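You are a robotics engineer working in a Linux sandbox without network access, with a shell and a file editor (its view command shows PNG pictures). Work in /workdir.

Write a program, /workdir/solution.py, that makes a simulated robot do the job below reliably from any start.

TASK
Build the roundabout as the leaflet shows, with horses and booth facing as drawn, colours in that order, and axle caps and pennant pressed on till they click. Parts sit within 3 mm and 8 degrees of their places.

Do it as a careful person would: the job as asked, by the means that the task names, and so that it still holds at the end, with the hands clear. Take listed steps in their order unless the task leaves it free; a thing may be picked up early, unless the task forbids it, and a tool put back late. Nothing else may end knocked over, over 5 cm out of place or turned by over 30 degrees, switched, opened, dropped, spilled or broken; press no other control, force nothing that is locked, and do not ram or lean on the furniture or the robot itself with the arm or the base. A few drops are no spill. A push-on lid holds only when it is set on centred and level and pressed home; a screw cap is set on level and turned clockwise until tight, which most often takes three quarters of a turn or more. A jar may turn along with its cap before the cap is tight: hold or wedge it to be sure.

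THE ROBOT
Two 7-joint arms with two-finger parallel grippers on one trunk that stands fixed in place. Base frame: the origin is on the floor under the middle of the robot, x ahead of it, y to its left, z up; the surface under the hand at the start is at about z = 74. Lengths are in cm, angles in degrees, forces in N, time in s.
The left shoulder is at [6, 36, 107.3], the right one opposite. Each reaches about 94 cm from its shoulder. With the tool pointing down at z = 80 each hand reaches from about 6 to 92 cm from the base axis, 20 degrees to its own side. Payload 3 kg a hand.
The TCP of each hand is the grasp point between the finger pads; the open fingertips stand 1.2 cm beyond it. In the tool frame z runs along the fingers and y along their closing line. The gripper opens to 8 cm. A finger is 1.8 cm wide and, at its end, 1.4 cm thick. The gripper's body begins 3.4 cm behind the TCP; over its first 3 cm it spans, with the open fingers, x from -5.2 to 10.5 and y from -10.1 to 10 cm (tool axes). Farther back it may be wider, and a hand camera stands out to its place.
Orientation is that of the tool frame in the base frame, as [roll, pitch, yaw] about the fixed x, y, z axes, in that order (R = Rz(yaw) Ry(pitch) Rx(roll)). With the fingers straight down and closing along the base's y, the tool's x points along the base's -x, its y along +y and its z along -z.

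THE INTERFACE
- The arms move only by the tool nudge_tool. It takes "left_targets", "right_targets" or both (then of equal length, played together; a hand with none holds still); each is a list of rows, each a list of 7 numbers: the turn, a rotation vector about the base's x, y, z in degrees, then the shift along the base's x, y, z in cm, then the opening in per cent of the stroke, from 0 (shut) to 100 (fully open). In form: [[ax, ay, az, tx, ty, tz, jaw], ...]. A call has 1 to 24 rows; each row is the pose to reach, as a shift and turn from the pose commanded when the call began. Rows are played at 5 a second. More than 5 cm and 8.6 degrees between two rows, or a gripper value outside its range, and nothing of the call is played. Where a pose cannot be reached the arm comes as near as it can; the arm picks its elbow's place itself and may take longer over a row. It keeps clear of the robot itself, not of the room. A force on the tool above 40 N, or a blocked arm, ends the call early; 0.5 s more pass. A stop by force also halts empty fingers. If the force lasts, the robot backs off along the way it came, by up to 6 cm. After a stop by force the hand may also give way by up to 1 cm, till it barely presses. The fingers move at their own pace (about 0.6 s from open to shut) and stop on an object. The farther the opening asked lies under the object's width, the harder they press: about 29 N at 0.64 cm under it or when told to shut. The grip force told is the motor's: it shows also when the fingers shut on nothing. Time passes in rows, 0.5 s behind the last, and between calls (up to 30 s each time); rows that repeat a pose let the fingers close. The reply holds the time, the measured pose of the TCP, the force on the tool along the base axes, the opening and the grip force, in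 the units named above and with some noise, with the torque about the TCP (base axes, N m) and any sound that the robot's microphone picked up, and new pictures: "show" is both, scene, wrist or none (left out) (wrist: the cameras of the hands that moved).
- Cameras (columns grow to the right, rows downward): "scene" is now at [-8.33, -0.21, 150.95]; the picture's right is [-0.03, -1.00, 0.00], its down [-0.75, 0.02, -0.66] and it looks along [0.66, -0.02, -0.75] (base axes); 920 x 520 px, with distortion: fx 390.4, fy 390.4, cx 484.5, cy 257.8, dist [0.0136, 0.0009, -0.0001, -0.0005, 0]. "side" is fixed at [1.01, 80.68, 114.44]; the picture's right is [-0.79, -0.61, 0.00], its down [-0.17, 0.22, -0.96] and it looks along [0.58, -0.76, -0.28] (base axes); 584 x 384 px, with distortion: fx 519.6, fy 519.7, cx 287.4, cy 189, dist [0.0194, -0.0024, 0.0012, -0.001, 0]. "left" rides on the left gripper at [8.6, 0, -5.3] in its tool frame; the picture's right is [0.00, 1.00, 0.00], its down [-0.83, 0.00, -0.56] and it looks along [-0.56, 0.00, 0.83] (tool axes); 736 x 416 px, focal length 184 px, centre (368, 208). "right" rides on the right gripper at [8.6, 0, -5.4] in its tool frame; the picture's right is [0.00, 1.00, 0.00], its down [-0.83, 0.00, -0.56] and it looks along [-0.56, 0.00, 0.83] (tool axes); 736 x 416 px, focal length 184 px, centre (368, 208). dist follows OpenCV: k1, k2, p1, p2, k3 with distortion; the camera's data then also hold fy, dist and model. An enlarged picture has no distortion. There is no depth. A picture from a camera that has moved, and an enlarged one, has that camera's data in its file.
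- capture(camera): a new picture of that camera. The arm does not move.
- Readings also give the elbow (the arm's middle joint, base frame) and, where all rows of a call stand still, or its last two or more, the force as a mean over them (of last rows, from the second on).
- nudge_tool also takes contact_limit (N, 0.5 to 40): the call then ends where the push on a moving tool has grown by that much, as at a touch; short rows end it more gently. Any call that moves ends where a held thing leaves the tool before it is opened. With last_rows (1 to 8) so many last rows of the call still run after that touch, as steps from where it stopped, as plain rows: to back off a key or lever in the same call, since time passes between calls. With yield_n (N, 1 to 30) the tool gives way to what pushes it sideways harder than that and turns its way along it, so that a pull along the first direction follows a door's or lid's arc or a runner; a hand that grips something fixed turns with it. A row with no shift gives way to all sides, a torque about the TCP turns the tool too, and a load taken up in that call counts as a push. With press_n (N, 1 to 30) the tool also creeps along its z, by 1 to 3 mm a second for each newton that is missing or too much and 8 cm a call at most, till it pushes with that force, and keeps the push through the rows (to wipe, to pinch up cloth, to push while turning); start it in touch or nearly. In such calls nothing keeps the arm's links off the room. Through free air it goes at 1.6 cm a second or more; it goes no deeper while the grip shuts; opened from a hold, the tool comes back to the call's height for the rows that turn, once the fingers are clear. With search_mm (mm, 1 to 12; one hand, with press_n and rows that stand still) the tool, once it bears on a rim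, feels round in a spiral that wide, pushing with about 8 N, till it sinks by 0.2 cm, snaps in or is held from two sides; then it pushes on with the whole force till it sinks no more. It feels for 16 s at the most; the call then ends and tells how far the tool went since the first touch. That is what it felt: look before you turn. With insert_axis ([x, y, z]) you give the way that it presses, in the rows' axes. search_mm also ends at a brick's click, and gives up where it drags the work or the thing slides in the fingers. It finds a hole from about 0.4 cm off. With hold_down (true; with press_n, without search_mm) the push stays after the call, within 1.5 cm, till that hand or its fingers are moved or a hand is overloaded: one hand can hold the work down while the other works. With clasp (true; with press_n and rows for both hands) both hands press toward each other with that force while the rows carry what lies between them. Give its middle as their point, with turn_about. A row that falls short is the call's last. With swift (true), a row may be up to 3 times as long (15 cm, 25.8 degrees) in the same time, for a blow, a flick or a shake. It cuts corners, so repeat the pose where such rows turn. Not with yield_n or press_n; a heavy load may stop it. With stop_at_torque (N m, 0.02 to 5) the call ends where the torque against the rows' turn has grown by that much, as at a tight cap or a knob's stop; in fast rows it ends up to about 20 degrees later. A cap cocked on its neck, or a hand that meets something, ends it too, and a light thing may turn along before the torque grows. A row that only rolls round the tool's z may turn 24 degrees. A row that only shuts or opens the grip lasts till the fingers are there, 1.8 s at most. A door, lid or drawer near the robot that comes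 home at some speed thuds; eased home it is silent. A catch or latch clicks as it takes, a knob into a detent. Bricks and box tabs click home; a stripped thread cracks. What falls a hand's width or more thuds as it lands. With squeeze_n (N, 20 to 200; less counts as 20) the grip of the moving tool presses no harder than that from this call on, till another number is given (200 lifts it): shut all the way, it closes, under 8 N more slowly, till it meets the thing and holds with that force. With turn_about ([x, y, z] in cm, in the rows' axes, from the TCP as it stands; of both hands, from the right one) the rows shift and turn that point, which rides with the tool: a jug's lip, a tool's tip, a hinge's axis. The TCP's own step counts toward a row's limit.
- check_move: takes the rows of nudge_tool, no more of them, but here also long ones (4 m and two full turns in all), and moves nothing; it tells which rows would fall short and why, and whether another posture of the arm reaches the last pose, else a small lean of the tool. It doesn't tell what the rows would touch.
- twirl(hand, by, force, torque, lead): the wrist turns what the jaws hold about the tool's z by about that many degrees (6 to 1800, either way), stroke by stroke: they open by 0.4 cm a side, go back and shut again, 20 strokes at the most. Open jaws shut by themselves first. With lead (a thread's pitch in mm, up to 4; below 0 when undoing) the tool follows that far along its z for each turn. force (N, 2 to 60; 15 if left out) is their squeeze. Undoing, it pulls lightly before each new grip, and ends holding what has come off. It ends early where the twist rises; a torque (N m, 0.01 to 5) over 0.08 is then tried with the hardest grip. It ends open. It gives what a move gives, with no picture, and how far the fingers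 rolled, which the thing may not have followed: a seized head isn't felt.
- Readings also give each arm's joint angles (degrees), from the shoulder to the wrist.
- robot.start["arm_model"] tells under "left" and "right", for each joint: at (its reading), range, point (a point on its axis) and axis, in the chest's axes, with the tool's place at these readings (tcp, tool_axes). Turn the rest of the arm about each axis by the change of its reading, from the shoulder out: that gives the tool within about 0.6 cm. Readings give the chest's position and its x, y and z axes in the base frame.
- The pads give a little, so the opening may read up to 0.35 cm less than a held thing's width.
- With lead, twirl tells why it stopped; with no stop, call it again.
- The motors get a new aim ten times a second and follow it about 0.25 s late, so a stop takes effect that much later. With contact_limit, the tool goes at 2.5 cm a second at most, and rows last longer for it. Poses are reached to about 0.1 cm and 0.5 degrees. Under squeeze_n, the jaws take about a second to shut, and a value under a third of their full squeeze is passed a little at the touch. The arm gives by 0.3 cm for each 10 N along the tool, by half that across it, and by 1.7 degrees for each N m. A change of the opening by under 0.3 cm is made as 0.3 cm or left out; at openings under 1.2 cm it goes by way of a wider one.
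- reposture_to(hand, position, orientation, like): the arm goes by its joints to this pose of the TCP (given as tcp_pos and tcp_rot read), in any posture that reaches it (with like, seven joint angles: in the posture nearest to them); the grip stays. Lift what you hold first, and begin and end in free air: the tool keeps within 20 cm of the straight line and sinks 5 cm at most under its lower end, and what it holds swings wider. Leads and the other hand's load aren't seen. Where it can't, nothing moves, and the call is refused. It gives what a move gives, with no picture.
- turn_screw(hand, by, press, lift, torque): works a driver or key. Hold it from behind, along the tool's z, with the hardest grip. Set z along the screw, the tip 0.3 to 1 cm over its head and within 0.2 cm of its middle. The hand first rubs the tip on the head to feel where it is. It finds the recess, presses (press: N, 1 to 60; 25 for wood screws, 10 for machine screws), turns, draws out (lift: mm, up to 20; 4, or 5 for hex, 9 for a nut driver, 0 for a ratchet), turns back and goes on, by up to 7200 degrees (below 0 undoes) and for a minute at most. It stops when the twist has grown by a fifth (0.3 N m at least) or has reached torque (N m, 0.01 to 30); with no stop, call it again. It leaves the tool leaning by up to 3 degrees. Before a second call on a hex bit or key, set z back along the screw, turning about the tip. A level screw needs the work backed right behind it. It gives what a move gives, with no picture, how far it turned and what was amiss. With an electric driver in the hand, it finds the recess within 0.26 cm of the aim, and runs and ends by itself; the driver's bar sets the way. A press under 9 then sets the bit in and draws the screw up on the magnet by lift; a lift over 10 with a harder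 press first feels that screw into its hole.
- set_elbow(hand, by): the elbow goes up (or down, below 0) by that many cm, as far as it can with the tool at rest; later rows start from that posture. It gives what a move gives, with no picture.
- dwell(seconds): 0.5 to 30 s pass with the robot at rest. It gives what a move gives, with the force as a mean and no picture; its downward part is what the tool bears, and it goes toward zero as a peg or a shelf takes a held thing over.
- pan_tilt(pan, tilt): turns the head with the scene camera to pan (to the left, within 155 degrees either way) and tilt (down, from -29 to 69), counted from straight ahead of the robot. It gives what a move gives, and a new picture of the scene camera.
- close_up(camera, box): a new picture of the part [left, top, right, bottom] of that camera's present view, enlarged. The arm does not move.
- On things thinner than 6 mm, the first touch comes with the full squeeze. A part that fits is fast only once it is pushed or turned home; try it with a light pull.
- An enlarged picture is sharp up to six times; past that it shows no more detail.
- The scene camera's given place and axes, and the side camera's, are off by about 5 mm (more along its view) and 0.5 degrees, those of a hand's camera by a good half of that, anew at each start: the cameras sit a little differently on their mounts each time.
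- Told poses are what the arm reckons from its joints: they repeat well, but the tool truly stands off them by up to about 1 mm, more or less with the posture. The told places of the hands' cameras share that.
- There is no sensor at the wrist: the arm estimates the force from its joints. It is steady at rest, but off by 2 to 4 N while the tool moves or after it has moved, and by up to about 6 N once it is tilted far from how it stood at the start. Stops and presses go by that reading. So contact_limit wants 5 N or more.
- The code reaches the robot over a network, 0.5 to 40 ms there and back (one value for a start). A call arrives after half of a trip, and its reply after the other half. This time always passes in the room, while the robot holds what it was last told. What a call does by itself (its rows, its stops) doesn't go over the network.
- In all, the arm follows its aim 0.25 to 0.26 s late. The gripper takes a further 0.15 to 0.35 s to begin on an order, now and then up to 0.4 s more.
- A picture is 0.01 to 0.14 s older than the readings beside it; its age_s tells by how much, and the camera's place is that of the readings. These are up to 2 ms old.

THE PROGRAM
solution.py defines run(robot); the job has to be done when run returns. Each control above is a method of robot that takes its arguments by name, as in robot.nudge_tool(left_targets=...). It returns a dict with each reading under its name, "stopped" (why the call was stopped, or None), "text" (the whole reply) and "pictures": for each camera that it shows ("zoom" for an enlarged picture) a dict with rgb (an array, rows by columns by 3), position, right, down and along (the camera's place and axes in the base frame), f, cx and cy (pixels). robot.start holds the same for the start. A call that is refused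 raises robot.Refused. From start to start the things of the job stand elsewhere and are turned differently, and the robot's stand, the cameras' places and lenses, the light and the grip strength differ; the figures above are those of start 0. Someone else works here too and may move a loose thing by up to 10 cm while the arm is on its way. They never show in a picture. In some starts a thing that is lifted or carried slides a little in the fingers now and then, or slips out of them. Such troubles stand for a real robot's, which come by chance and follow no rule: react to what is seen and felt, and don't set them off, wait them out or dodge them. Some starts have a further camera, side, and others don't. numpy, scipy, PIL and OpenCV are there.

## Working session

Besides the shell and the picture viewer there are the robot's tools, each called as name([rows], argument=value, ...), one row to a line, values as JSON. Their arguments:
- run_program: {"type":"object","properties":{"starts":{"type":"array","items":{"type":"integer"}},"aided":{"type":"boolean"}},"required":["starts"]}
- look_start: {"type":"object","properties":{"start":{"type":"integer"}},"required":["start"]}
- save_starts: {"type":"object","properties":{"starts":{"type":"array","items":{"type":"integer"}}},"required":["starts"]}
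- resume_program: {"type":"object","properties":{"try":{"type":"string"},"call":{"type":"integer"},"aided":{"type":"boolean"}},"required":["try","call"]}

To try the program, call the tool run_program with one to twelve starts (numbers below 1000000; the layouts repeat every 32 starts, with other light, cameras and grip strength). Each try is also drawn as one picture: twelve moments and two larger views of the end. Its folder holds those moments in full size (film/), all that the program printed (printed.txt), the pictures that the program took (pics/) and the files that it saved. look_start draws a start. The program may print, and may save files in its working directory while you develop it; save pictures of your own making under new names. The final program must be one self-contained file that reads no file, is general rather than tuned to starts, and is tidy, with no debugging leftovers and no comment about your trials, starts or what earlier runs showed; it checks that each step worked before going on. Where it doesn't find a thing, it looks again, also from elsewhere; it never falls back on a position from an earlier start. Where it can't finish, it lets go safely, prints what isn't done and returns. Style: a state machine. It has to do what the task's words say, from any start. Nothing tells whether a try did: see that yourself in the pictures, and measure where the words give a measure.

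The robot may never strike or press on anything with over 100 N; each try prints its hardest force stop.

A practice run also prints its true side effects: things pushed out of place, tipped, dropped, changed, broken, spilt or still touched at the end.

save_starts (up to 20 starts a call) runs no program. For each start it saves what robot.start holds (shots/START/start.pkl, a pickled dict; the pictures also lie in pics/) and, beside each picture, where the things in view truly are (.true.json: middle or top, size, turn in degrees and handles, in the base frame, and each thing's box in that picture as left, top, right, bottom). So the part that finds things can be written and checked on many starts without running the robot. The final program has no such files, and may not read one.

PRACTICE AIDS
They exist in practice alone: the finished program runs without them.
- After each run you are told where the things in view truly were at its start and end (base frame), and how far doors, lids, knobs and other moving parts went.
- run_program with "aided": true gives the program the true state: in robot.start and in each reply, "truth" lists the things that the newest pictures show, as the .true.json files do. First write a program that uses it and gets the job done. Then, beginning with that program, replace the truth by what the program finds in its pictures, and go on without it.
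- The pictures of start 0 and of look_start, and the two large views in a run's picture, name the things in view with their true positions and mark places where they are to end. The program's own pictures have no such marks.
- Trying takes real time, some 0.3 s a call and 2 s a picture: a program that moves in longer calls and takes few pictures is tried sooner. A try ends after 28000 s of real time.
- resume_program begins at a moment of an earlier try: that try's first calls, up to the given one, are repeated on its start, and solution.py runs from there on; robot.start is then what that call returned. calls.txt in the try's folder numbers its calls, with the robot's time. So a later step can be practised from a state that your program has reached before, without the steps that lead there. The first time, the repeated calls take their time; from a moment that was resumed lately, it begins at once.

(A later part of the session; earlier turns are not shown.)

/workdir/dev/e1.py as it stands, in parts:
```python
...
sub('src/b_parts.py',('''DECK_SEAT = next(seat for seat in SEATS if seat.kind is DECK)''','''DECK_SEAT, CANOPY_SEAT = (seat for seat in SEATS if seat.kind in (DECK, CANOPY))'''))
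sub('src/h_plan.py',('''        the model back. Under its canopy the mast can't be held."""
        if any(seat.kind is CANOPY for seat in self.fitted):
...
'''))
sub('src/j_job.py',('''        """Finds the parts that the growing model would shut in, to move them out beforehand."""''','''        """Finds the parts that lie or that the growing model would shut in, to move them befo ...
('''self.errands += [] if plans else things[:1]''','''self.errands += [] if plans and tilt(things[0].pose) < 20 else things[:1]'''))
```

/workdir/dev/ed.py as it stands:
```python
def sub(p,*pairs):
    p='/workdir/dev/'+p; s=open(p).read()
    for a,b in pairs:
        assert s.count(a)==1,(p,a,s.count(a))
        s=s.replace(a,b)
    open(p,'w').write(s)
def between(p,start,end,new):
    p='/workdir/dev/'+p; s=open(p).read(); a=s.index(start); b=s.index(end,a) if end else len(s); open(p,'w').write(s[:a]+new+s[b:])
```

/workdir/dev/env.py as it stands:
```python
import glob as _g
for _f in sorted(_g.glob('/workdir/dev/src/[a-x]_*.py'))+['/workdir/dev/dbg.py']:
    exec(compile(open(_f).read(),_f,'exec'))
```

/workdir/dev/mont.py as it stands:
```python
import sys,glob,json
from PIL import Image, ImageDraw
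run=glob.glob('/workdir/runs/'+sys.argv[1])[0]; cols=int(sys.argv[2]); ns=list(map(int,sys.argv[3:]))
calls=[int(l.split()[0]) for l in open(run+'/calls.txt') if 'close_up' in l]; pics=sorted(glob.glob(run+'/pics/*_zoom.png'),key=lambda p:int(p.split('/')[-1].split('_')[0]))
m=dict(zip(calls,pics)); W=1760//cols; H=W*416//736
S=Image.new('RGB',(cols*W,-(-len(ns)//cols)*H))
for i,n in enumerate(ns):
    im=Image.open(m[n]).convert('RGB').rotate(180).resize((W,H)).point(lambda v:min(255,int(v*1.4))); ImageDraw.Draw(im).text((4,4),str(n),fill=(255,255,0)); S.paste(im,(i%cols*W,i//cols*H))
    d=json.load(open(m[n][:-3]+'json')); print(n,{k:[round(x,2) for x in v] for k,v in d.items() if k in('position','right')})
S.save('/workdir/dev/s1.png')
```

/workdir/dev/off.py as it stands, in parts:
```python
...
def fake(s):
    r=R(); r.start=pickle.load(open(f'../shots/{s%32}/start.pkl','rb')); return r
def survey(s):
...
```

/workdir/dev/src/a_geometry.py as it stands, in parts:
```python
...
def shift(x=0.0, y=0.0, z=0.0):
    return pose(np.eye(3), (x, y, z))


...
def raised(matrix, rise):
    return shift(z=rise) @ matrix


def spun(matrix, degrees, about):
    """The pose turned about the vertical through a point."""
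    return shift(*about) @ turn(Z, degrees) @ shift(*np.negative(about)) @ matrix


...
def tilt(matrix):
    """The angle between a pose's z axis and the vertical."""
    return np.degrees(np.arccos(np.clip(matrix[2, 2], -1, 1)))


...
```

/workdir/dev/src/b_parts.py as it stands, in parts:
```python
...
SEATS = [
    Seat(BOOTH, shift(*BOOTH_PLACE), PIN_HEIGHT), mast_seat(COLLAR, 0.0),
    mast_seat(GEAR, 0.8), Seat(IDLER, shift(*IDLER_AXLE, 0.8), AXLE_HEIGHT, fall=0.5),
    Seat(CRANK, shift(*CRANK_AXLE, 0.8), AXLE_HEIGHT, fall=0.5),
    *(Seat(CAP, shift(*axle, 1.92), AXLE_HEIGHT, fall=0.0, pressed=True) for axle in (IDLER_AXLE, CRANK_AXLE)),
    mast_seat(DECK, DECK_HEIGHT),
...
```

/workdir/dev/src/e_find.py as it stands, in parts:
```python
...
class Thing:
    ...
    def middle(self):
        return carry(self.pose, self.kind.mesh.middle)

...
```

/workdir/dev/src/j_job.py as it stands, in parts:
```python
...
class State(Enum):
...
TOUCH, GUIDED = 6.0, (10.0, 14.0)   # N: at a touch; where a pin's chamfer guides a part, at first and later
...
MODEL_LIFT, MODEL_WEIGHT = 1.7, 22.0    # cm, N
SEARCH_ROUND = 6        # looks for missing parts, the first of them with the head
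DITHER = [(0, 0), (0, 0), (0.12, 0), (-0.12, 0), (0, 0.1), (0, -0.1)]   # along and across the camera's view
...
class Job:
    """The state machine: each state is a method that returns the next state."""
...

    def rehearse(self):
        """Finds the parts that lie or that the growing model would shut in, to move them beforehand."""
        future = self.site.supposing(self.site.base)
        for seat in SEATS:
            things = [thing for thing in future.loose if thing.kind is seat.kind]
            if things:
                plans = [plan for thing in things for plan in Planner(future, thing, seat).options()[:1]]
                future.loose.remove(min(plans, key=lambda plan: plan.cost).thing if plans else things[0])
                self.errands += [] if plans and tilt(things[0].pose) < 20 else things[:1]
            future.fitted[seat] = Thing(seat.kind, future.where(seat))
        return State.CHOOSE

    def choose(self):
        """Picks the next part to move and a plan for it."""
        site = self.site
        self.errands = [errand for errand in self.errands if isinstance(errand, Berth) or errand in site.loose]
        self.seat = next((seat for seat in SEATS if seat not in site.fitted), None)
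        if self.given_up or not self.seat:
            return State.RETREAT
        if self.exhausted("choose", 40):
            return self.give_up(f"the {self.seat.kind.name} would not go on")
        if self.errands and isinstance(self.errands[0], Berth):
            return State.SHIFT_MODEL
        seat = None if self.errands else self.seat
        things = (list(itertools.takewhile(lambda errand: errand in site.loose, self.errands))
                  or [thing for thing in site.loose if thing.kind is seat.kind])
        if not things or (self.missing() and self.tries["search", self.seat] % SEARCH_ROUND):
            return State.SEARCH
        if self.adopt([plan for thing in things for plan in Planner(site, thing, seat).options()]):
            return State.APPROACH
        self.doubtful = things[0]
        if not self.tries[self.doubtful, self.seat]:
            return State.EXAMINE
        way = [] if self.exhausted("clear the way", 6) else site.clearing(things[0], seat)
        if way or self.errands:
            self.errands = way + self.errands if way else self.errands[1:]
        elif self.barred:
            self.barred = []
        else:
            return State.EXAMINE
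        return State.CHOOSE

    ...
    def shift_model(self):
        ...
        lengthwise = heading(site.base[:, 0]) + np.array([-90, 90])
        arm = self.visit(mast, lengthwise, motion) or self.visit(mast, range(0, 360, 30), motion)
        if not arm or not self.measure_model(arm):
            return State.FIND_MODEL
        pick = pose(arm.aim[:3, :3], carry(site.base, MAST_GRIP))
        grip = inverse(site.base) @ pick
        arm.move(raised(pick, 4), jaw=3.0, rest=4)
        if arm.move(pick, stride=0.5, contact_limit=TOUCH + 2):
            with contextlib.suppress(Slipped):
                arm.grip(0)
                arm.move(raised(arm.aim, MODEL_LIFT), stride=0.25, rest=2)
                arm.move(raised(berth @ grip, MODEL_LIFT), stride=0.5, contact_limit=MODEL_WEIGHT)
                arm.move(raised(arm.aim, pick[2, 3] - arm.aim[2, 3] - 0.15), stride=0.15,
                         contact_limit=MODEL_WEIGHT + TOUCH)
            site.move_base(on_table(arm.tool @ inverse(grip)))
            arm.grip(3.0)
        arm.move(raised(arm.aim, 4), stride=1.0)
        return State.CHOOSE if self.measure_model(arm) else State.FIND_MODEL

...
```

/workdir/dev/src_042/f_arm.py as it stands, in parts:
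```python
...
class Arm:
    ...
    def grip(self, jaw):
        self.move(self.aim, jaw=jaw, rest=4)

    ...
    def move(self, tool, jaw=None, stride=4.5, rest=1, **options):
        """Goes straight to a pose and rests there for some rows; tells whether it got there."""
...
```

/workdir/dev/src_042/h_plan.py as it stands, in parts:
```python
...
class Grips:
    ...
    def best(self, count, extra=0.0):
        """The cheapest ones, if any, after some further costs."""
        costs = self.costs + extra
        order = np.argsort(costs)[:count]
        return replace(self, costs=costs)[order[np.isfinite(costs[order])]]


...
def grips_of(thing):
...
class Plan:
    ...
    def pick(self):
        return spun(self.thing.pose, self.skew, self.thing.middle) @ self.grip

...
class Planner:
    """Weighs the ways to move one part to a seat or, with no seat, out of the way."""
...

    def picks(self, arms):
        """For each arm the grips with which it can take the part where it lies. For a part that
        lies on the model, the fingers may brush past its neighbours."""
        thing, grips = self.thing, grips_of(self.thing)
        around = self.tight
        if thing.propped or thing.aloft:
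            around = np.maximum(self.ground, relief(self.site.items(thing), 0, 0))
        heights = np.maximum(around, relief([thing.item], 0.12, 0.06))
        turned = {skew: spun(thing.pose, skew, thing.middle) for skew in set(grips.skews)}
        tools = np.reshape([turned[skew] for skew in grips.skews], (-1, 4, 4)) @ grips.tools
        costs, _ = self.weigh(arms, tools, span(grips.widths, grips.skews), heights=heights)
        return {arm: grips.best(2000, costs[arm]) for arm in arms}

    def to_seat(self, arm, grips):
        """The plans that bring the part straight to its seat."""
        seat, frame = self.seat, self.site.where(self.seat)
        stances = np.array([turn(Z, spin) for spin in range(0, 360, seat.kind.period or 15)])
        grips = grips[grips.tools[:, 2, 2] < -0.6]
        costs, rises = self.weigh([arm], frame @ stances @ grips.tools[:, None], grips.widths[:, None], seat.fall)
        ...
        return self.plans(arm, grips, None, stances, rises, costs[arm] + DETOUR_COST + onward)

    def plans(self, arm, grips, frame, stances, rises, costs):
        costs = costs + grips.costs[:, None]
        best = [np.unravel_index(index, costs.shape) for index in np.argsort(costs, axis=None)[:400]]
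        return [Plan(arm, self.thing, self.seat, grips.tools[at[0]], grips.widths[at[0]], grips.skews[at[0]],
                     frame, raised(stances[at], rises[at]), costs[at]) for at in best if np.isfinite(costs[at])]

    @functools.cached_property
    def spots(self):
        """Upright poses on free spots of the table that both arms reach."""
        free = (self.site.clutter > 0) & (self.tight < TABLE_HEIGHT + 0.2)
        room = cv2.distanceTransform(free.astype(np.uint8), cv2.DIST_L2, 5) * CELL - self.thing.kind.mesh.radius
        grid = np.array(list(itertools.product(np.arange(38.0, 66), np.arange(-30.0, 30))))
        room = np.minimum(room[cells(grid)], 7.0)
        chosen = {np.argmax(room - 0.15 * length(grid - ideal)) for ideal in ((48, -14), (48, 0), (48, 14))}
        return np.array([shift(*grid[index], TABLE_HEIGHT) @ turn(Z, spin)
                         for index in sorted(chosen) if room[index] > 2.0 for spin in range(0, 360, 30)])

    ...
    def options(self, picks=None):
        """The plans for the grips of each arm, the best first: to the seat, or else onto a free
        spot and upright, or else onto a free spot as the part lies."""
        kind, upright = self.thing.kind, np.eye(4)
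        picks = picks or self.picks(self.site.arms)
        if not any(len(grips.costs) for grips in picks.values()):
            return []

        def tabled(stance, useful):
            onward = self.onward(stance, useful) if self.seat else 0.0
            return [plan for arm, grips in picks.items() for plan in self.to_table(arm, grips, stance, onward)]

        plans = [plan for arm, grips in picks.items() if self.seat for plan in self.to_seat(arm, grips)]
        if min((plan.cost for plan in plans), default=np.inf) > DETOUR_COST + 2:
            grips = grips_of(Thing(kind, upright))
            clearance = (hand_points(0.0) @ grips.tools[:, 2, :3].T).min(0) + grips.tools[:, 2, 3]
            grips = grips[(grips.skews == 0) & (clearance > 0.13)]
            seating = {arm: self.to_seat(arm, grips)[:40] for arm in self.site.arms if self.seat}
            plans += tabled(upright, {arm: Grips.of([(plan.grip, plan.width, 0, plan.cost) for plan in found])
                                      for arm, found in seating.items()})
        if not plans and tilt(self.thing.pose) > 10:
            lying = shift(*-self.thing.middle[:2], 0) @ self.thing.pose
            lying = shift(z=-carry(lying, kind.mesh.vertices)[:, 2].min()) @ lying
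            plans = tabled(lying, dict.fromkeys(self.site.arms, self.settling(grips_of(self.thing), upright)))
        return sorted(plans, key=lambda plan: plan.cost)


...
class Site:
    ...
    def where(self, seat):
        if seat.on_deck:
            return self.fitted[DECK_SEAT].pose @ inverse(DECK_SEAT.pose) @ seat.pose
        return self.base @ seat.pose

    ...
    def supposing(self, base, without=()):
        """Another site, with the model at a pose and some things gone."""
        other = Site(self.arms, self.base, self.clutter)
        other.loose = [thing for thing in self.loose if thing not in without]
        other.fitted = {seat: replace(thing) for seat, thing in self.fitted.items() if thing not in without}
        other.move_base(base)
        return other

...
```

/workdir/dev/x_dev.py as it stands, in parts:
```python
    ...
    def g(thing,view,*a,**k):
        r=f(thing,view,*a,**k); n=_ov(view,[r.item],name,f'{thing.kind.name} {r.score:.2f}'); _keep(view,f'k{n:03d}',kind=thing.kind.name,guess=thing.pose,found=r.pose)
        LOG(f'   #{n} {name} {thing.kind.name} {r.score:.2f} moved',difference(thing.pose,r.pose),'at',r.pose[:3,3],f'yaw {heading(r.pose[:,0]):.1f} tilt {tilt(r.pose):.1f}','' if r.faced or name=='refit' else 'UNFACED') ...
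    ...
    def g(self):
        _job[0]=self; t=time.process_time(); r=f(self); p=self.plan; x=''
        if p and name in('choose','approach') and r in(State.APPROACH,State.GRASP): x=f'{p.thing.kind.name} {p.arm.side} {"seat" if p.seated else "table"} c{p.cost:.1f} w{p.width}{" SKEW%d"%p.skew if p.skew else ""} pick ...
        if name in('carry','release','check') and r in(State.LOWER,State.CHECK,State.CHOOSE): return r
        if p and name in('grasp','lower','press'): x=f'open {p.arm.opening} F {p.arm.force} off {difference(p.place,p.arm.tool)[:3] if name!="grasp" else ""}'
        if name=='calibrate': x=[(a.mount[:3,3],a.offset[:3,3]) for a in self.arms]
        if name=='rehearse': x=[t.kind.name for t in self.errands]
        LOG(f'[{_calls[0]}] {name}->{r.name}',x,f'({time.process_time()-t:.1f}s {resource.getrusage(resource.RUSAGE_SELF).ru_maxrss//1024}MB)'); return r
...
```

View /workdir/dev/s1.png

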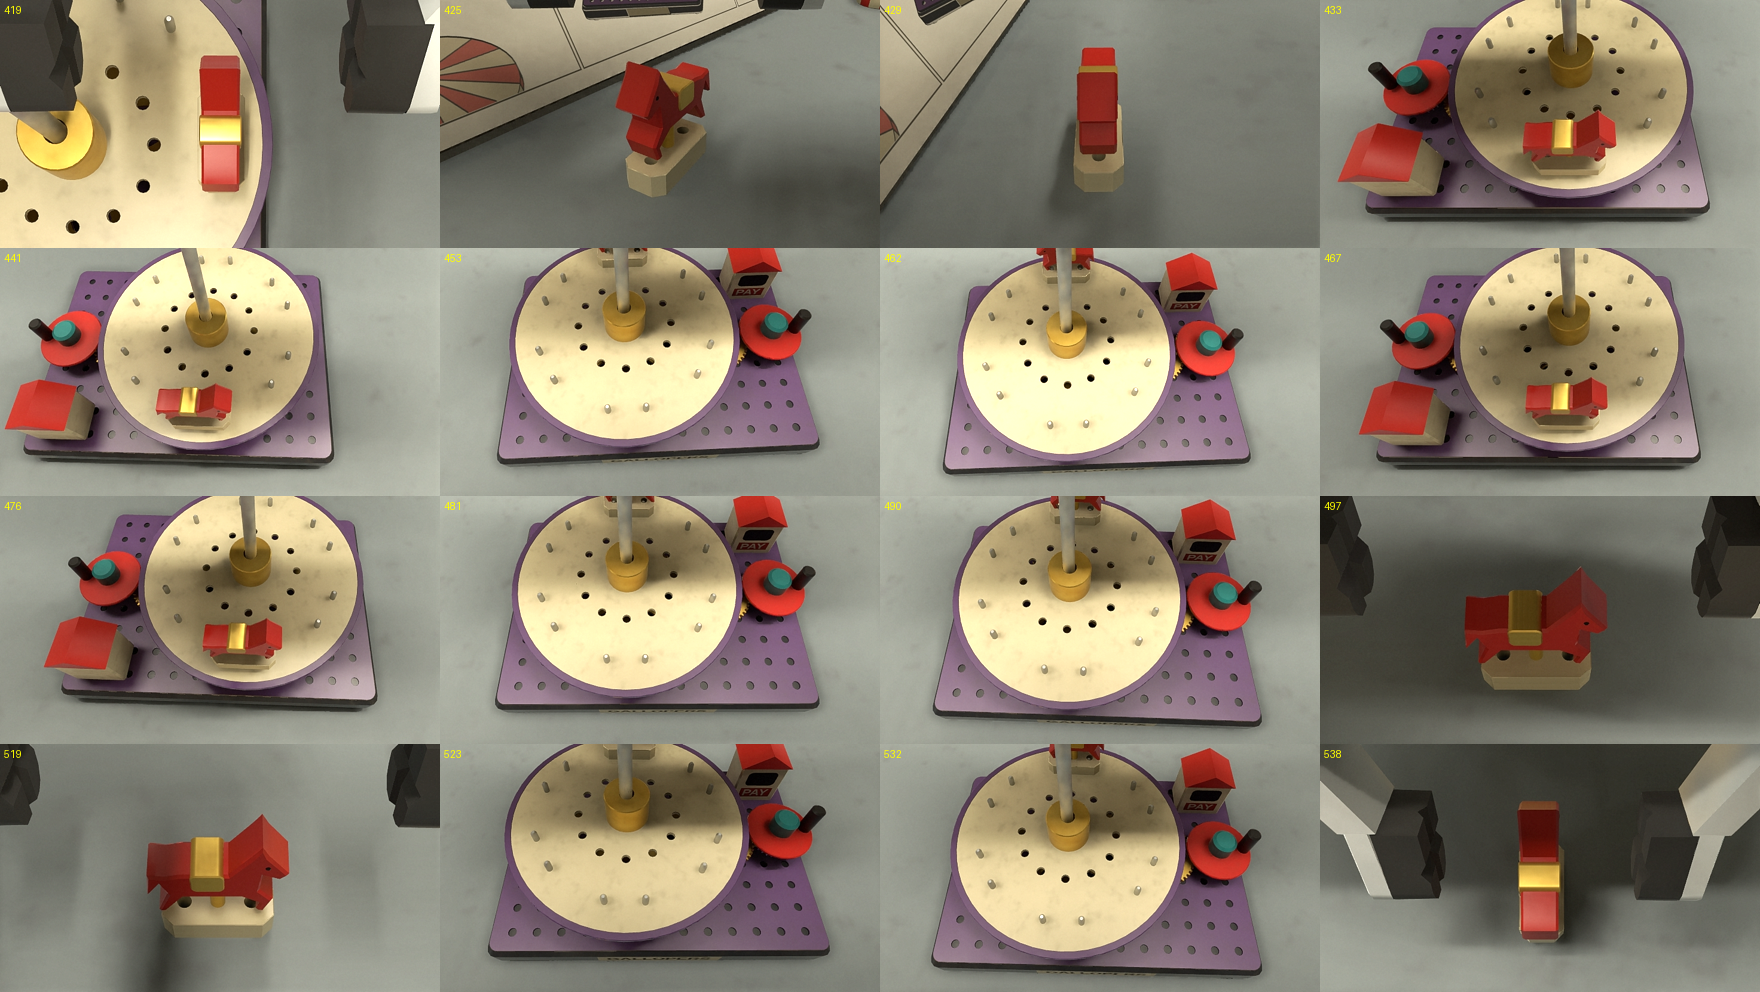

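```bash
cd /workdir/runs; grep -n "rehearse\|red horse\|SHIFT\|shift\|EXAM" 042_start725786/log.txt | cut -c1-220 | head -60; grep -l "SHIFT_MODEL" 0*/log.txt; grep -h "rehearse->" 0[34]*/log.txt | sed 's/.*CHOOSE//; s/(.*//' | sort | uniq -c | sort -rn | head -30
```

```text
4:[35] rehearse->CHOOSE ['axle cap', 'red horse', 'pennant'] (14.7s 393MB)
21:[79] choose->APPROACH red horse left table c17.9 w1.05 SKEW32 pick [84.56  6.78 76.8 ] y132 l-46 place [42.07 16.12 76.84] y60 l-46 (0.3s 448MB)
22:   #10 relocate red horse 0.87 moved [-0.04  0.01 -0.    0.    0.    1.01] at [84.61  6.69 74.  ] yaw 101.4 tilt 0.0 
23:[87] approach->GRASP red horse left table c17.9 w1.05 SKEW32 pick [84.51  6.79 76.8 ] y133 l-46 place [42.07 16.12 76.84] y60 l-46 (0.4s 448MB)
25:   #11 refit red horse 0.82 moved [ 0.09 -0.09  0.01  0.31  0.12  0.26] at [84.68  6.64 82.47] yaw 133.6 tilt 0.5 
26:   #12 refit red horse 0.89 moved [-0.    0.    0.   -0.   -0.01 -0.22] at [41.98 16.04 75.49] yaw 59.8 tilt 0.1 
29:   #13 relocate red horse 0.92 moved [-0.   -0.   -0.    0.    0.   -0.13] at [41.99 16.01 74.  ] yaw 59.6 tilt 0.0 
122:[350] choose->APPROACH red horse left seat c0.4 w1.05 pick [42.03 16.08 76.83] y60 l-38 place [74.29  8.16 82.23] y90 l-38 (2.0s 525MB)
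123:   #61 relocate red horse 0.86 moved [ 0.    0.   -0.    0.    0.    0.15] at [41.99 16.02 74.  ] yaw 59.8 tilt 0.0 
124:[355] approach->GRASP red horse left seat c0.4 w1.05 pick [42.03 16.08 76.83] y60 l-38 place [74.29  8.16 82.23] y90 l-38 (0.3s 525MB)
126:   #62 refit red horse 0.83 moved [-0.    0.01  0.   -0.14  0.    0.07] at [41.92 16.   75.94] yaw 59.6 tilt 0.3 
127:   #63 refit red horse 0.80 moved [ 0.    0.    0.    0.05 -0.    0.05] at [74.28  8.06 80.58] yaw 90.1 tilt 0.2 
129:   #65 refit red horse 0.79 moved [-0.    0.    0.    0.03  0.    0.01] at [74.28  8.06 79.44] yaw 89.6 tilt 0.2 
131:   #66 relocate red horse 0.84 moved [ 0.03 -0.02 -0.    0.    0.   -0.1 ] at [74.31  8.04 79.41] yaw 89.5 tilt 0.0 
132:[374] choose->APPROACH red horse right seat c5.3 w3.35 pick [79.43 -6.6  77.05] y-88 l-29 place [64.96  8.04 82.48] y180 l-29 (0.4s 525MB)
133:   #67 relocate red horse 0.87 moved [-0.06 -0.03 -0.    0.    0.    1.82] at [79.36 -6.52 74.  ] yaw 3.4 tilt 0.0 
134:[381] approach->GRASP red horse right seat c3.3 w3.35 pick [79.37 -6.63 77.05] y-87 l-29 place [64.96  8.04 82.48] y180 l-29 (0.8s 525MB)
136:   #68 refit red horse 0.87 moved [-0.07  0.01 -0.   -0.2   0.43  0.16] at [79.31 -6.53 76.01] yaw 3.4 tilt 0.4 
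140:   TRUTH call 391: red horse at [ 76.4 -19.6  75.1] unknown
141:   # prop red horse 0.53 middle [68.7   0.49 79.58] tilt 119 (7s)
142:   # prop red horse 0.61 middle [ 76.3  -19.42  75.24] tilt 86 (3s)
143:   #69 detect 1/1 [('red horse', 0.62, [77.2, -19.7], 94)]
145:[397] choose->EXAMINE  (0.2s 525MB)
146:   #70 relocate red horse 0.56 moved [-0.26  0.57  0.   -1.21  0.25  0.19] at [ 78.85 -19.38  74.77] yaw 82.0 tilt 93.8 
157:[422] choose->APPROACH red horse right table c23.5 w3.35 pick [ 76.28 -19.    75.52] y172 l0 place [ 65.51 -22.43  75.54] y-38 l0 (2.0s 525MB)
158:   #75 relocate red horse 0.82 moved [ -0.08   0.02  -0.01   0.74  -0.57 -16.62] at [ 78.77 -19.37  74.77] yaw 65.3 tilt 94.1 
159:[428] approach->APPROACH red horse right seat c12.6 w3.35 pick [ 76.19 -18.17  75.65] y155 l-46 place [63.99  8.04 82.2 ] y-0 l48 (1.9s 525MB)
160:   #76 relocate red horse 0.85 moved [-0.08  0.01 -0.    0.28  0.68 -0.47] at [ 78.69 -19.36  74.76] yaw 64.9 tilt 93.4 
161:[433] approach->GRASP red horse right seat c12.6 w3.35 pick [ 76.13 -18.15  75.68] y155 l-45 place [63.99  8.04 82.2 ] y-0 l48 (0.3s 525MB)
163:   #77 refit red horse 0.85 moved [ 0.   -0.03 -0.01 -0.08 -0.05  0.06] at [ 78.73 -19.36  76.72] yaw 65.0 tilt 93.5 
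164:   #78 refit red horse 0.84 moved [ 0.01  0.   -0.   -0.09 -0.08  0.03] at [65.06  8.05 80.64] yaw -89.9 tilt 0.1 
166:   #80 refit red horse 0.82 moved [ 0.    0.01 -0.01  0.23  0.03 -0.09] at [65.06  8.12 79.44] yaw -90.5 tilt 0.3 
168:   #81 relocate red horse 0.81 moved [-0.07 -0.03 -0.    0.    0.    0.12] at [64.99  8.09 79.38] yaw -90.4 tilt 0.0 
026_start10/log.txt
026_start26/log.txt
028_start10/log.txt
028_start26/log.txt
029_start19/log.txt
032_start13/log.txt
032_start2/log.txt
032_start29/log.txt
032_start7/log.txt
034_start42/log.txt
038_start106/log.txt
039_start106/log.txt
040_start138/log.txt
     28  ['pennant'] 
      6  ['axle cap', 'pennant'] 
      4  ['idler gear', 'teal horse', 'pennant'] 
      3  ['idler gear', 'pennant'] 
      3  ['axle cap', 'red horse', 'pennant'] 
```

```bash
cd /workdir/dev; cat off2.py; echo ------; cat t60.py
```

```text
from off import *
def scene(run,n):
    """site as at picture n (a prop/relocate picture) of a run"""
    s=int(run.split('start')[1]); site=survey(s); v=loadk(run,n)
    site.loose=[]; site.base=v.items[0][1]
    for name,w in v.items[1:]:
        k=globals()[name]
        if not isinstance(k,Kind): continue
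        t=Thing(k,w); seat=next((x for x in SEATS if x.kind is k and x not in site.fitted and (not x.on_deck or DECK_SEAT in site.fitted) and length((site.where(x)-w)[:3,3])<.3),None)
        if seat: site.fitted[seat]=t
        else: site.loose.append(t)
    t=Thing(v.thing.kind,v.pic['found'],propped=True); site.loose.append(t)
    return site,t
CASES=[('035_start65',130),('035_start71',74),('035_start37',126),('035_start44',89),('035_start77',105)]
------
from off import *
for s in (26,2):
    site=survey(s); j=Job(fake(s)); j.site=site; j.arms=site.arms
    print(j.rehearse(),[e.kind.name for e in j.errands]); 
    for i in range(3):
        st=j.choose(); print(st, show(j.plan) if j.plan else None)
        if st is State.EXAMINE: j.tries[j.doubtful,j.seat]+=1
        if st is State.APPROACH: break
v=loadk('034_start42',1); k=v.items; v.screens=[]
print(len(detect(v,ALL,k)))
```

```bash
cd /workdir/dev; python mont.py 041_start725786 6 40 45 50 57 63 68 74 80 86 90 95 100 400 405 411 419 425 429; cat off.py; grep -n "rehearse\|red horse\|SHIFT\|shift\|EXAM" ../runs/040_start138/log.txt | cut -c1-200 | head -24
```

```text
40 {'position': [87.59, -30.92, 85.53], 'right': [-0.93, -0.37, -0.01]}
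45 {'position': [87.77, -30.99, 85.6], 'right': [-0.92, -0.39, 0.0]}
50 {'position': [41.13, -13.94, 85.04], 'right': [0.12, 0.99, -0.0]}
57 {'position': [41.14, -13.93, 85.89], 'right': [0.12, 0.99, -0.0]}
63 {'position': [86.03, 3.49, 86.54], 'right': [0.0, -1.0, 0.0]}
68 {'position': [85.98, 3.52, 86.45], 'right': [0.01, -1.0, -0.0]}
74 {'position': [43.59, -19.82, 86.0], 'right': [0.86, 0.5, -0.0]}
80 {'position': [43.62, -19.78, 86.51], 'right': [0.87, 0.5, -0.0]}
86 {'position': [62.66, -43.84, 83.7], 'right': [-0.96, -0.29, 0.0]}
90 {'position': [52.03, -38.47, 81.61], 'right': [-0.3, 0.95, -0.0]}
95 {'position': [57.59, -27.82, 83.72], 'right': [0.96, 0.29, 0.0]}
100 {'position': [57.49, -27.67, 83.71], 'right': [0.95, 0.31, -0.0]}
400 {'position': [40.17, 13.26, 88.43], 'right': [-0.86, 0.5, -0.0]}
405 {'position': [40.2, 13.13, 88.37], 'right': [-0.86, 0.5, 0.0]}
411 {'position': [74.2, 4.65, 92.89], 'right': [-1.0, 0.0, 0.0]}
419 {'position': [74.16, 4.6, 98.12], 'right': [-1.0, 0.0, 0.0]}
425 {'position': [77.92, 14.09, 82.46], 'right': [0.74, 0.67, -0.0]}
429 {'position': [82.71, 16.81, 85.25], 'right': [0.98, 0.18, 0.0]}
from env import *
class R: pass
def fake(s):
    r=R(); r.start=pickle.load(open(f'../shots/{s%32}/start.pkl','rb')); return r
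def survey(s):
    f=f'det{s}.pkl'
    c=sorted(glob.glob(f'../runs/0[2-9]*_start{s}/k001.pkl'))
    v=loadk(c[-1].split('/')[2],1) if c else loadv(f'../runs/011_start{s}/scene.pkl')
    v.screens=[]
    if not os.path.exists(f):
        if c: Bt=v.items[0][1]
        else:
            B,sc=find_base(v); cam=v.camera
            Bt=shift(round((B[0,3]-64.7)/5)*5+64.7,round((B[1,3]-8)/5)*5+8,76)@turn(Z,-90)
            x=align([(BASE,v,lambda x:inverse(nudged(cam,x))@Bt)],[.5]*6,[3,2,2],start=difference(cam,Bt@inverse(B)@cam)); v.camera=nudged(cam,x)
        th=detect(v,ALL,[(BASE,Bt)]); print('detected',len(th),min(t.score for t in th),[t.kind.name for t in th if tilt(t.pose)>5])
        pickle.dump((Bt,v.camera,[(ALL.index(t.kind),t.pose,t.score) for t in th]),open(f,'wb'))
    Bt,v.camera,th=pickle.load(open(f,'rb')); th=[Thing(ALL[k],p,sc) for k,p,sc in th]
    known=cv2.dilate(silhouette(v,[(BASE,Bt)]+[(t.kind.mesh,t.pose) for t in th]),disc(8))>0
    r=fake(s); site=Site([Arm(r,'left'),Arm(r,'right')],Bt,clutter(v,known)); site.loose=th; site.view=v
    return site
def show(p): return f'{p.arm.side[0]} {"seat" if p.seated else "table"} c{p.cost:.1f} w{p.width} pick {p.pick[:3,3].round(1)} y{wrapped(hand_yaw(p.pick)):.0f} l{lean_of(p.pick):.0f} place {p.place[:3,3].round(1)} y{wrapped(hand_yaw(p.place)):.0f} l{lean_of(p.place):.0f}'
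6:[76] rehearse->CHOOSE ['idler gear', 'teal horse', 'pennant'] (14.5s)
25:[124] choose->EXAMINE  (0.5s)
30:[133] choose->SHIFT_MODEL  (0.0s)
31:[146] shift_model->CHOOSE  (13.7s)
32:[146] choose->SHIFT_MODEL  (0.0s)
33:[146] shift_model->CHOOSE  (0.0s)
42:[170] choose->SHIFT_MODEL  (0.0s)
43:[183] shift_model->CHOOSE  (11.8s)
44:[183] choose->SHIFT_MODEL  (0.0s)
45:[183] shift_model->CHOOSE  (0.0s)
147:[449] choose->APPROACH red horse left seat c1.5 w1.05 pick [62.53 -1.79 76.83] y144 l-38 place [79.42  8.19 82.23] y90 l-38 (1.5s)
148:   #66 relocate red horse 0.90 moved [ 0.09  0.03 -0.    0.    0.    0.78] at [62.68 -1.8  74.  ] yaw 145.1 tilt 0.0 
149:[454] approach->GRASP red horse left seat c1.5 w1.05 pick [62.62 -1.76 76.83] y145 l-38 place [79.42  8.19 82.23] y90 l-38 (0.4s)
151:   #67 refit red horse 0.85 moved [-0.01  0.02  0.01 -0.3  -0.19  0.19] at [62.61 -1.76 75.99] yaw 145.5 tilt 0.4 
153:   #68 refit red horse 0.81 moved [-0.   -0.    0.01  0.11  0.01 -0.09] at [79.43  8.07 80.65] yaw 89.4 tilt 0.1 
155:   #70 refit red horse 0.82 moved [-0.    0.    0.    0.04  0.01 -0.04] at [79.43  8.09 79.49] yaw 89.4 tilt 0.4 
157:   #71 relocate red horse 0.82 moved [-0.    0.01 -0.    0.    0.   -0.21] at [79.43  8.1  79.43] yaw 89.2 tilt 0.0 
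158:[478] choose->APPROACH red horse right seat c1.4 w1.05 pick [ 82.39 -20.9   76.8 ] y132 l-46 place [70.23  7.98 82.26] y-90 l-46 (0.4s)
159:   #72 relocate red horse 0.89 moved [-0.06  0.18 -0.    0.    0.   -2.53] at [ 82.42 -20.82  74.  ] yaw 129.4 tilt 0.0 
160:[485] approach->GRASP red horse right seat c-0.6 w1.05 pick [ 82.33 -20.71  76.8 ] y129 l-46 place [70.23  7.98 82.26] y-90 l-46 (0.8s)
162:   #73 refit red horse 0.88 moved [ 0.    0.01  0.   -0.02  0.05  0.03] at [ 82.38 -20.85  75.98] yaw 129.4 tilt 0.1 
163:   #74 refit red horse 0.82 moved [-0.01 -0.   -0.   -0.06 -0.    0.01] at [70.25  8.06 80.64] yaw -90.2 tilt 0.3 
165:   #76 refit red horse 0.82 moved [-0.   -0.   -0.   -0.    0.03 -0.  ] at [70.23  8.3  80.74] yaw -90.3 tilt 0.3 
167:   #78 refit red horse 0.83 moved [ 0.    0.   -0.    0.04  0.04 -0.02] at [70.23  8.3  79.64] yaw -90.8 tilt 0.8 
```

View /workdir/dev/s1.png

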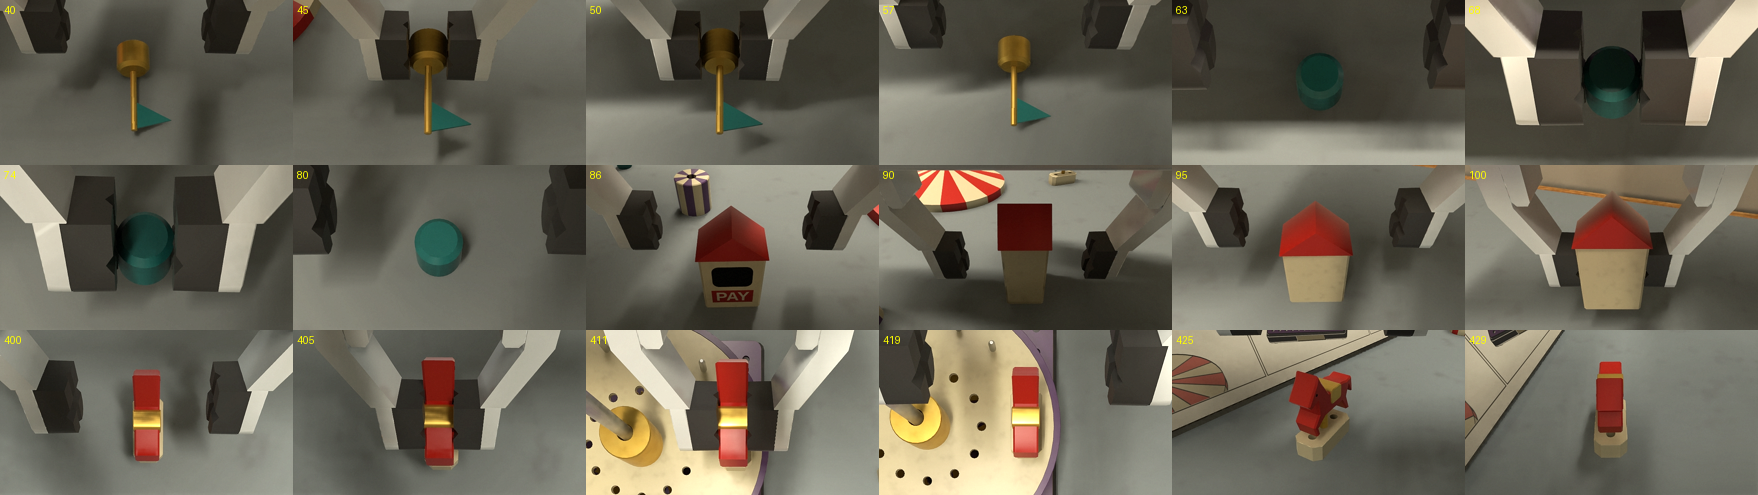

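```bash
cd /workdir/dev; cat > t74.py <<'E'
from off import *
from multiprocessing import Pool
def one(s):
    site=survey(s); future=site.supposing(site.base); out=[]
    for seat in SEATS:
        things=[t for t in future.loose if t.kind is seat.kind]
        if things:
            res=[]
            for t in things:
                P=Planner(future,t,seat); pk=P.picks(site.arms); o=P.options(pk)
                res.append((o[0].cost if o else 99,sum(len(g.costs) for g in pk.values()),t,len(o)))
            c,n,t,no=min(res,key=lambda r:r[0]); future.loose.remove(t)
            if n<60 or c>12:
                P=Planner(site,t,None); pk=P.picks(site.arms); n0=sum(len(g.costs) for g in pk.values()); o=P.options(pk)
                if tilt(t.pose)<20: out.append(f'{s:2d} {t.kind.name:13s} at {t.middle[:2].round(1)} cost {c:.1f} picks {n} plans {no} | now picks {n0} cost {o[0].cost if o else 99:.1f}')
        future.fitted[seat]=Thing(seat.kind,future.where(seat))
    return out
for o in Pool(2).imap(one,range(32)):
    for l in o: print(l)
E
time OMP_NUM_THREADS=1 python t74.py 2>&1 | tail -70
```

```text
detected 18 0.7706886880051381 ['pennant']
detected 18 0.557614088250905 ['pennant', 'red horse']
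detected 18 0.6625396251264621 ['pennant']
detected 18 0.6120182702907736 ['pennant']
detected 18 0.6592898960300265 ['pennant']
detected 18 0.7001747364429222 ['pennant']
detected 18 0.782275014942009 ['pennant']
detected 18 0.6922633455004739 ['pennant']
 1 yellow horse  at [79.5 12. ] cost 12.4 picks 14 plans 400 | now picks 30 cost 11.4
 1 canopy        at [ 91.7 -29.5] cost 1.6 picks 36 plans 194 | now picks 36 cost 7.5
 2 thrust collar at [82.1  9.2] cost 11.5 picks 11 plans 397 | now picks 11 cost 7.8
 2 yellow horse  at [ 92.7 -29.4] cost 14.8 picks 4 plans 112 | now picks 4 cost 14.4
 4 yellow horse  at [79.6  1.8] cost 11.7 picks 10 plans 356 | now picks 43 cost 11.1
 5 thrust collar at [81.5 13.6] cost 6.6 picks 35 plans 56 | now picks 35 cost 7.5
 5 teal horse    at [80.6 -2.2] cost 7.1 picks 3 plans 108 | now picks 60 cost 6.0
 5 canopy        at [ 93.  -33.4] cost 1.7 picks 28 plans 140 | now picks 28 cost 7.7
 6 pay booth     at [85.7 -2.6] cost 8.4 picks 9 plans 270 | now picks 9 cost 8.4
 6 red drum      at [81.6  5.2] cost 99.0 picks 0 plans 0 | now picks 71 cost 6.6
 7 thrust collar at [79.1  7.4] cost 9.0 picks 5 plans 171 | now picks 5 cost 9.6
 7 axle cap      at [81.3 12.2] cost 2.4 picks 45 plans 188 | now picks 47 cost 7.7
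 7 teal horse    at [82.6 -2.4] cost 9.0 picks 36 plans 517 | now picks 69 cost 11.1
 8 red drum      at [77.1  5.2] cost 0.3 picks 30 plans 129 | now picks 188 cost 6.0
 9 teal horse    at [79.9  7.9] cost 6.6 picks 38 plans 400 | now picks 99 cost 6.0
 9 canopy        at [ 91.9 -31. ] cost 2.7 picks 14 plans 77 | now picks 14 cost 8.6
10 idler gear    at [87.3  5.4] cost 99.0 picks 0 plans 0 | now picks 0 cost 99.0
10 axle cap      at [91. 17.] cost 10.9 picks 12 plans 330 | now picks 12 cost 8.8
10 teal horse    at [86.7 -1.2] cost 99.0 picks 0 plans 0 | now picks 36 cost 12.4
11 red horse     at [76.7  7. ] cost 6.9 picks 56 plans 4 | now picks 94 cost 7.0
11 purple drum   at [76.4 -2.5] cost 5.5 picks 48 plans 53 | now picks 253 cost 6.1
13 axle cap      at [74.7  1.1] cost 1.9 picks 43 plans 25 | now picks 148 cost 7.1
13 teal horse    at [ 89.9 -29.3] cost 7.8 picks 52 plans 400 | now picks 52 cost 7.2
13 teal horse    at [79.8  3.5] cost 12.0 picks 3 plans 105 | now picks 15 cost 11.2
14 thrust collar at [80.6 29.6] cost 6.3 picks 34 plans 108 | now picks 34 cost 7.1
14 axle cap      at [ 80.  -14.7] cost 2.1 picks 49 plans 175 | now picks 46 cost 7.1
14 yellow horse  at [76.6  9.2] cost 7.8 picks 58 plans 400 | now picks 119 cost 6.0
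15 thrust collar at [76.9 23.3] cost 6.4 picks 27 plans 32 | now picks 27 cost 7.1
15 axle cap      at [78.9  3. ] cost 2.6 picks 7 plans 19 | now picks 23 cost 7.8
16 teal horse    at [81.7  8. ] cost 11.4 picks 11 plans 396 | now picks 67 cost 11.0
16 purple drum   at [83.7  0.2] cost 99.0 picks 0 plans 0 | now picks 29 cost 6.4
17 thrust collar at [74.  -5.2] cost 13.5 picks 90 plans 801 | now picks 166 cost 7.1
18 idler gear    at [83.5 -6.2] cost 2.8 picks 7 plans 4 | now picks 24 cost 7.8
18 axle cap      at [ 89.5 -21.6] cost 2.2 picks 32 plans 96 | now picks 32 cost 8.0
19 axle cap      at [75.2  8.9] cost 1.8 picks 54 plans 155 | now picks 66 cost 7.1
19 axle cap      at [77.8 13.6] cost 1.9 picks 42 plans 154 | now picks 43 cost 7.1
21 canopy        at [ 92.2 -33.4] cost 1.5 picks 38 plans 227 | now picks 38 cost 7.9
22 yellow horse  at [77.8  4.7] cost 6.4 picks 56 plans 800 | now picks 229 cost 6.0
23 axle cap      at [78.5 -9.1] cost 1.8 picks 41 plans 179 | now picks 46 cost 7.1
23 teal horse    at [79.8 12.4] cost 9.5 picks 38 plans 400 | now picks 61 cost 9.0
23 purple drum   at [80.1  6.7] cost 5.8 picks 22 plans 15 | now picks 60 cost 6.6
24 axle cap      at [77.5  2.1] cost 1.8 picks 26 plans 100 | now picks 46 cost 7.8
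24 teal horse    at [77.5  6.2] cost 6.5 picks 55 plans 652 | now picks 132 cost 6.0
24 red drum      at [78.2 11.7] cost 1.1 picks 46 plans 187 | now picks 153 cost 6.1
25 thrust collar at [77.5  8.8] cost 13.3 picks 36 plans 417 | now picks 37 cost 7.1
25 yellow horse  at [79.2 -2. ] cost 11.5 picks 31 plans 544 | now picks 64 cost 11.0
26 axle cap      at [81.1  3.5] cost 99.0 picks 0 plans 0 | now picks 13 cost 8.2
26 red horse     at [84.6  6.7] cost 99.0 picks 0 plans 0 | now picks 4 cost 17.8
27 thrust collar at [79.8 -2.5] cost 14.4 picks 3 plans 108 | now picks 5 cost 8.1
27 idler gear    at [77.1 11.5] cost 2.0 picks 40 plans 18 | now picks 40 cost 7.1
27 axle cap      at [77.4  3.2] cost 1.8 picks 21 plans 70 | now picks 44 cost 7.4
28 axle cap      at [ 92.3 -18.9] cost 9.6 picks 2 plans 60 | now picks 2 cost 15.6
28 purple drum   at [75.  7.] cost 5.5 picks 44 plans 59 | now picks 182 cost 6.0
29 thrust collar at [79.6  8.9] cost 6.3 picks 26 plans 75 | now picks 26 cost 7.3
30 axle cap      at [75.8 -5.1] cost 2.1 picks 45 plans 170 | now picks 134 cost 7.1
31 axle cap      at [ 85.  -19.6] cost 2.2 picks 18 plans 47 | now picks 17 cost 8.1
31 purple drum   at [77.2  6.9] cost 5.8 picks 23 plans 15 | now picks 127 cost 6.0
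real	6m20.693s
user	11m50.841s
sys	0m18.379s
```

```bash
cd /workdir/dev; python - <<'E'
from ed import *
between('src/j_job.py','    def rehearse(self):','    def choose(self):','''    def rehearse(self):
        """Finds the parts that lie or that the growing model would hem in, to move them beforehand."""
        future = self.site.supposing(self.site.base)
        for seat in SEATS:
            planners = [Planner(future, thing, seat) for thing in future.loose if thing.kind is seat.kind]
            if planners:
                later = max(planners, key=lambda planner: planner.leeway)
                now = Planner(self.site, later.thing, None)
                hemmed = later.leeway < FEW_GRIPS and later.leeway <= now.leeway / 2
                self.errands += [later.thing] * bool(hemmed or tilt(later.thing.pose) > 20)
                future.loose.remove(later.thing)
            future.fitted[seat] = Thing(seat.kind, future.where(seat))
        return State.CHOOSE

''')
sub('src/j_job.py',('''SEARCH_ROUND = 6 ''','''FEW_GRIPS = 15          # a part with fewer ways to be taken may turn out to have none
SEARCH_ROUND = 6 '''),
('''                arm.move(raised(arm.aim, pick[2, 3] - arm.aim[2, 3] - 0.15), stride=0.15,
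                         contact_limit=MODEL_WEIGHT + TOUCH)
''','''                arm.move(raised(arm.aim, pick[2, 3] - arm.aim[2, 3] - 0.15), stride=0.15,
                         contact_limit=np.clip(unloaded - arm.force[2], 0, MODEL_WEIGHT) + TOUCH)
'''),
('''            with contextlib.suppress(Slipped):
                arm.grip(0)
''','''            unloaded = arm.force[2]
            with contextlib.suppress(Slipped):
                arm.grip(0)
'''))
sub('src/h_plan.py',('''    def picks(self, arms):
        """For each arm the grips''','''    @functools.cached_property
    def picks(self):
        """For each arm the grips'''),
('''        thing, grips = self.thing, grips_of(self.thing)
''','''        arms, thing, grips = self.site.arms, self.thing, grips_of(self.thing)
'''),
('''        return {arm: grips.best(2000, costs[arm]) for arm in arms}
''','''        return {arm: grips.best(2000, costs[arm]) for arm in arms}

    @property
    def leeway(self):
        """In how many ways the part can be taken."""
        return sum(len(grips.costs) for grips in self.picks.values())
'''),
('picks = picks or self.picks(self.site.arms)','picks = picks or self.picks'))
E
grep -n "picks(" src/*.py; cat > t75.py <<'E'
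from off import *
from multiprocessing import Pool
def one(s):
    site=survey(s); j=Job(fake(s)); j.site=site; j.arms=site.arms; t=time.process_time(); j.rehearse(); t=time.process_time()-t
    out=[f'{s} {t:.0f}s {[(e.kind.name,e.middle[:2].round().tolist()) for e in j.errands if tilt(e.pose)<20]}']
    rng=np.random.default_rng(s)
    for th in list(site.loose):
        n=Planner(site,th,None).leeway
        if n<13:
            T=th.pose; ns=[]
            for i in range(10):
                th.pose=spun(shift(*rng.normal(0,.15,2))@T,rng.normal(0,3),T[:3,3]); ns.append(Planner(site,th,None).leeway)
            th.pose=T; out.append(f'      {th.kind.name} {th.middle[:2].round(1)} tilt {tilt(T):.0f} {n} {ns}')
    return out
for o in Pool(2).imap(one,range(32)):
    for l in o: print(l)
E
time OMP_NUM_THREADS=1 python t75.py 2>&1 | tail -70
```

```text
src/h_plan.py:197:    def picks(self):
0 14s []
1 14s [('yellow horse', [80.0, 12.0])]
2 12s []
      thrust collar [82.1  9.2] tilt 0 11 [11, 15, 13, 11, 11, 11, 12, 13, 11, 11]
      yellow horse [ 92.7 -29.4] tilt 0 4 [3, 4, 8, 1, 5, 0, 4, 4, 0, 4]
      pennant [81.7 -2.2] tilt 90 12 [12, 12, 12, 12, 12, 8, 12, 12, 12, 12]
3 12s []
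4 12s [('yellow horse', [80.0, 2.0])]
5 12s [('teal horse', [81.0, -2.0])]
6 12s [('red drum', [82.0, 5.0])]
      pay booth [85.7 -2.6] tilt 0 9 [11, 8, 10, 8, 7, 9, 8, 8, 8, 8]
7 11s []
      thrust collar [79.1  7.4] tilt 0 5 [5, 7, 8, 5, 3, 4, 4, 3, 5, 3]
8 11s []
9 12s []
10 13s [('idler gear', [87.0, 5.0]), ('teal horse', [87.0, -1.0])]
      axle cap [91. 17.] tilt 0 12 [12, 11, 11, 12, 12, 13, 13, 11, 10, 11]
      idler gear [87.3  5.4] tilt 0 0 [0, 0, 0, 0, 0, 0, 0, 0, 0, 0]
11 11s []
12 11s []
      red horse [88.4 61. ] tilt 158 0 [0, 0, 0, 0, 0, 0, 0, 0, 0, 0]
13 10s [('teal horse', [80.0, 3.0])]
14 11s []
15 11s [('axle cap', [79.0, 3.0])]
16 11s [('teal horse', [82.0, 8.0]), ('purple drum', [84.0, 0.0])]
17 10s []
18 12s [('idler gear', [84.0, -6.0])]
19 11s []
20 11s []
      pennant [84.5  6.3] tilt 90 2 [2, 2, 2, 2, 2, 2, 2, 2, 2, 2]
21 12s []
22 12s []
23 11s []
24 11s []
25 11s []
26 12s [('axle cap', [81.0, 3.0]), ('red horse', [85.0, 7.0])]
      red horse [84.6  6.7] tilt 0 4 [4, 4, 3, 4, 7, 7, 5, 7, 7, 7]
27 12s []
      thrust collar [79.8 -2.5] tilt 0 5 [5, 5, 5, 6, 6, 5, 5, 5, 7, 5]
28 12s []
      axle cap [ 92.3 -18.9] tilt 0 2 [2, 2, 2, 2, 0, 2, 1, 2, 1, 1]
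29 11s []
30 11s []
31 12s []
real	5m37.204s
user	10m37.234s
sys	0m24.086s
```

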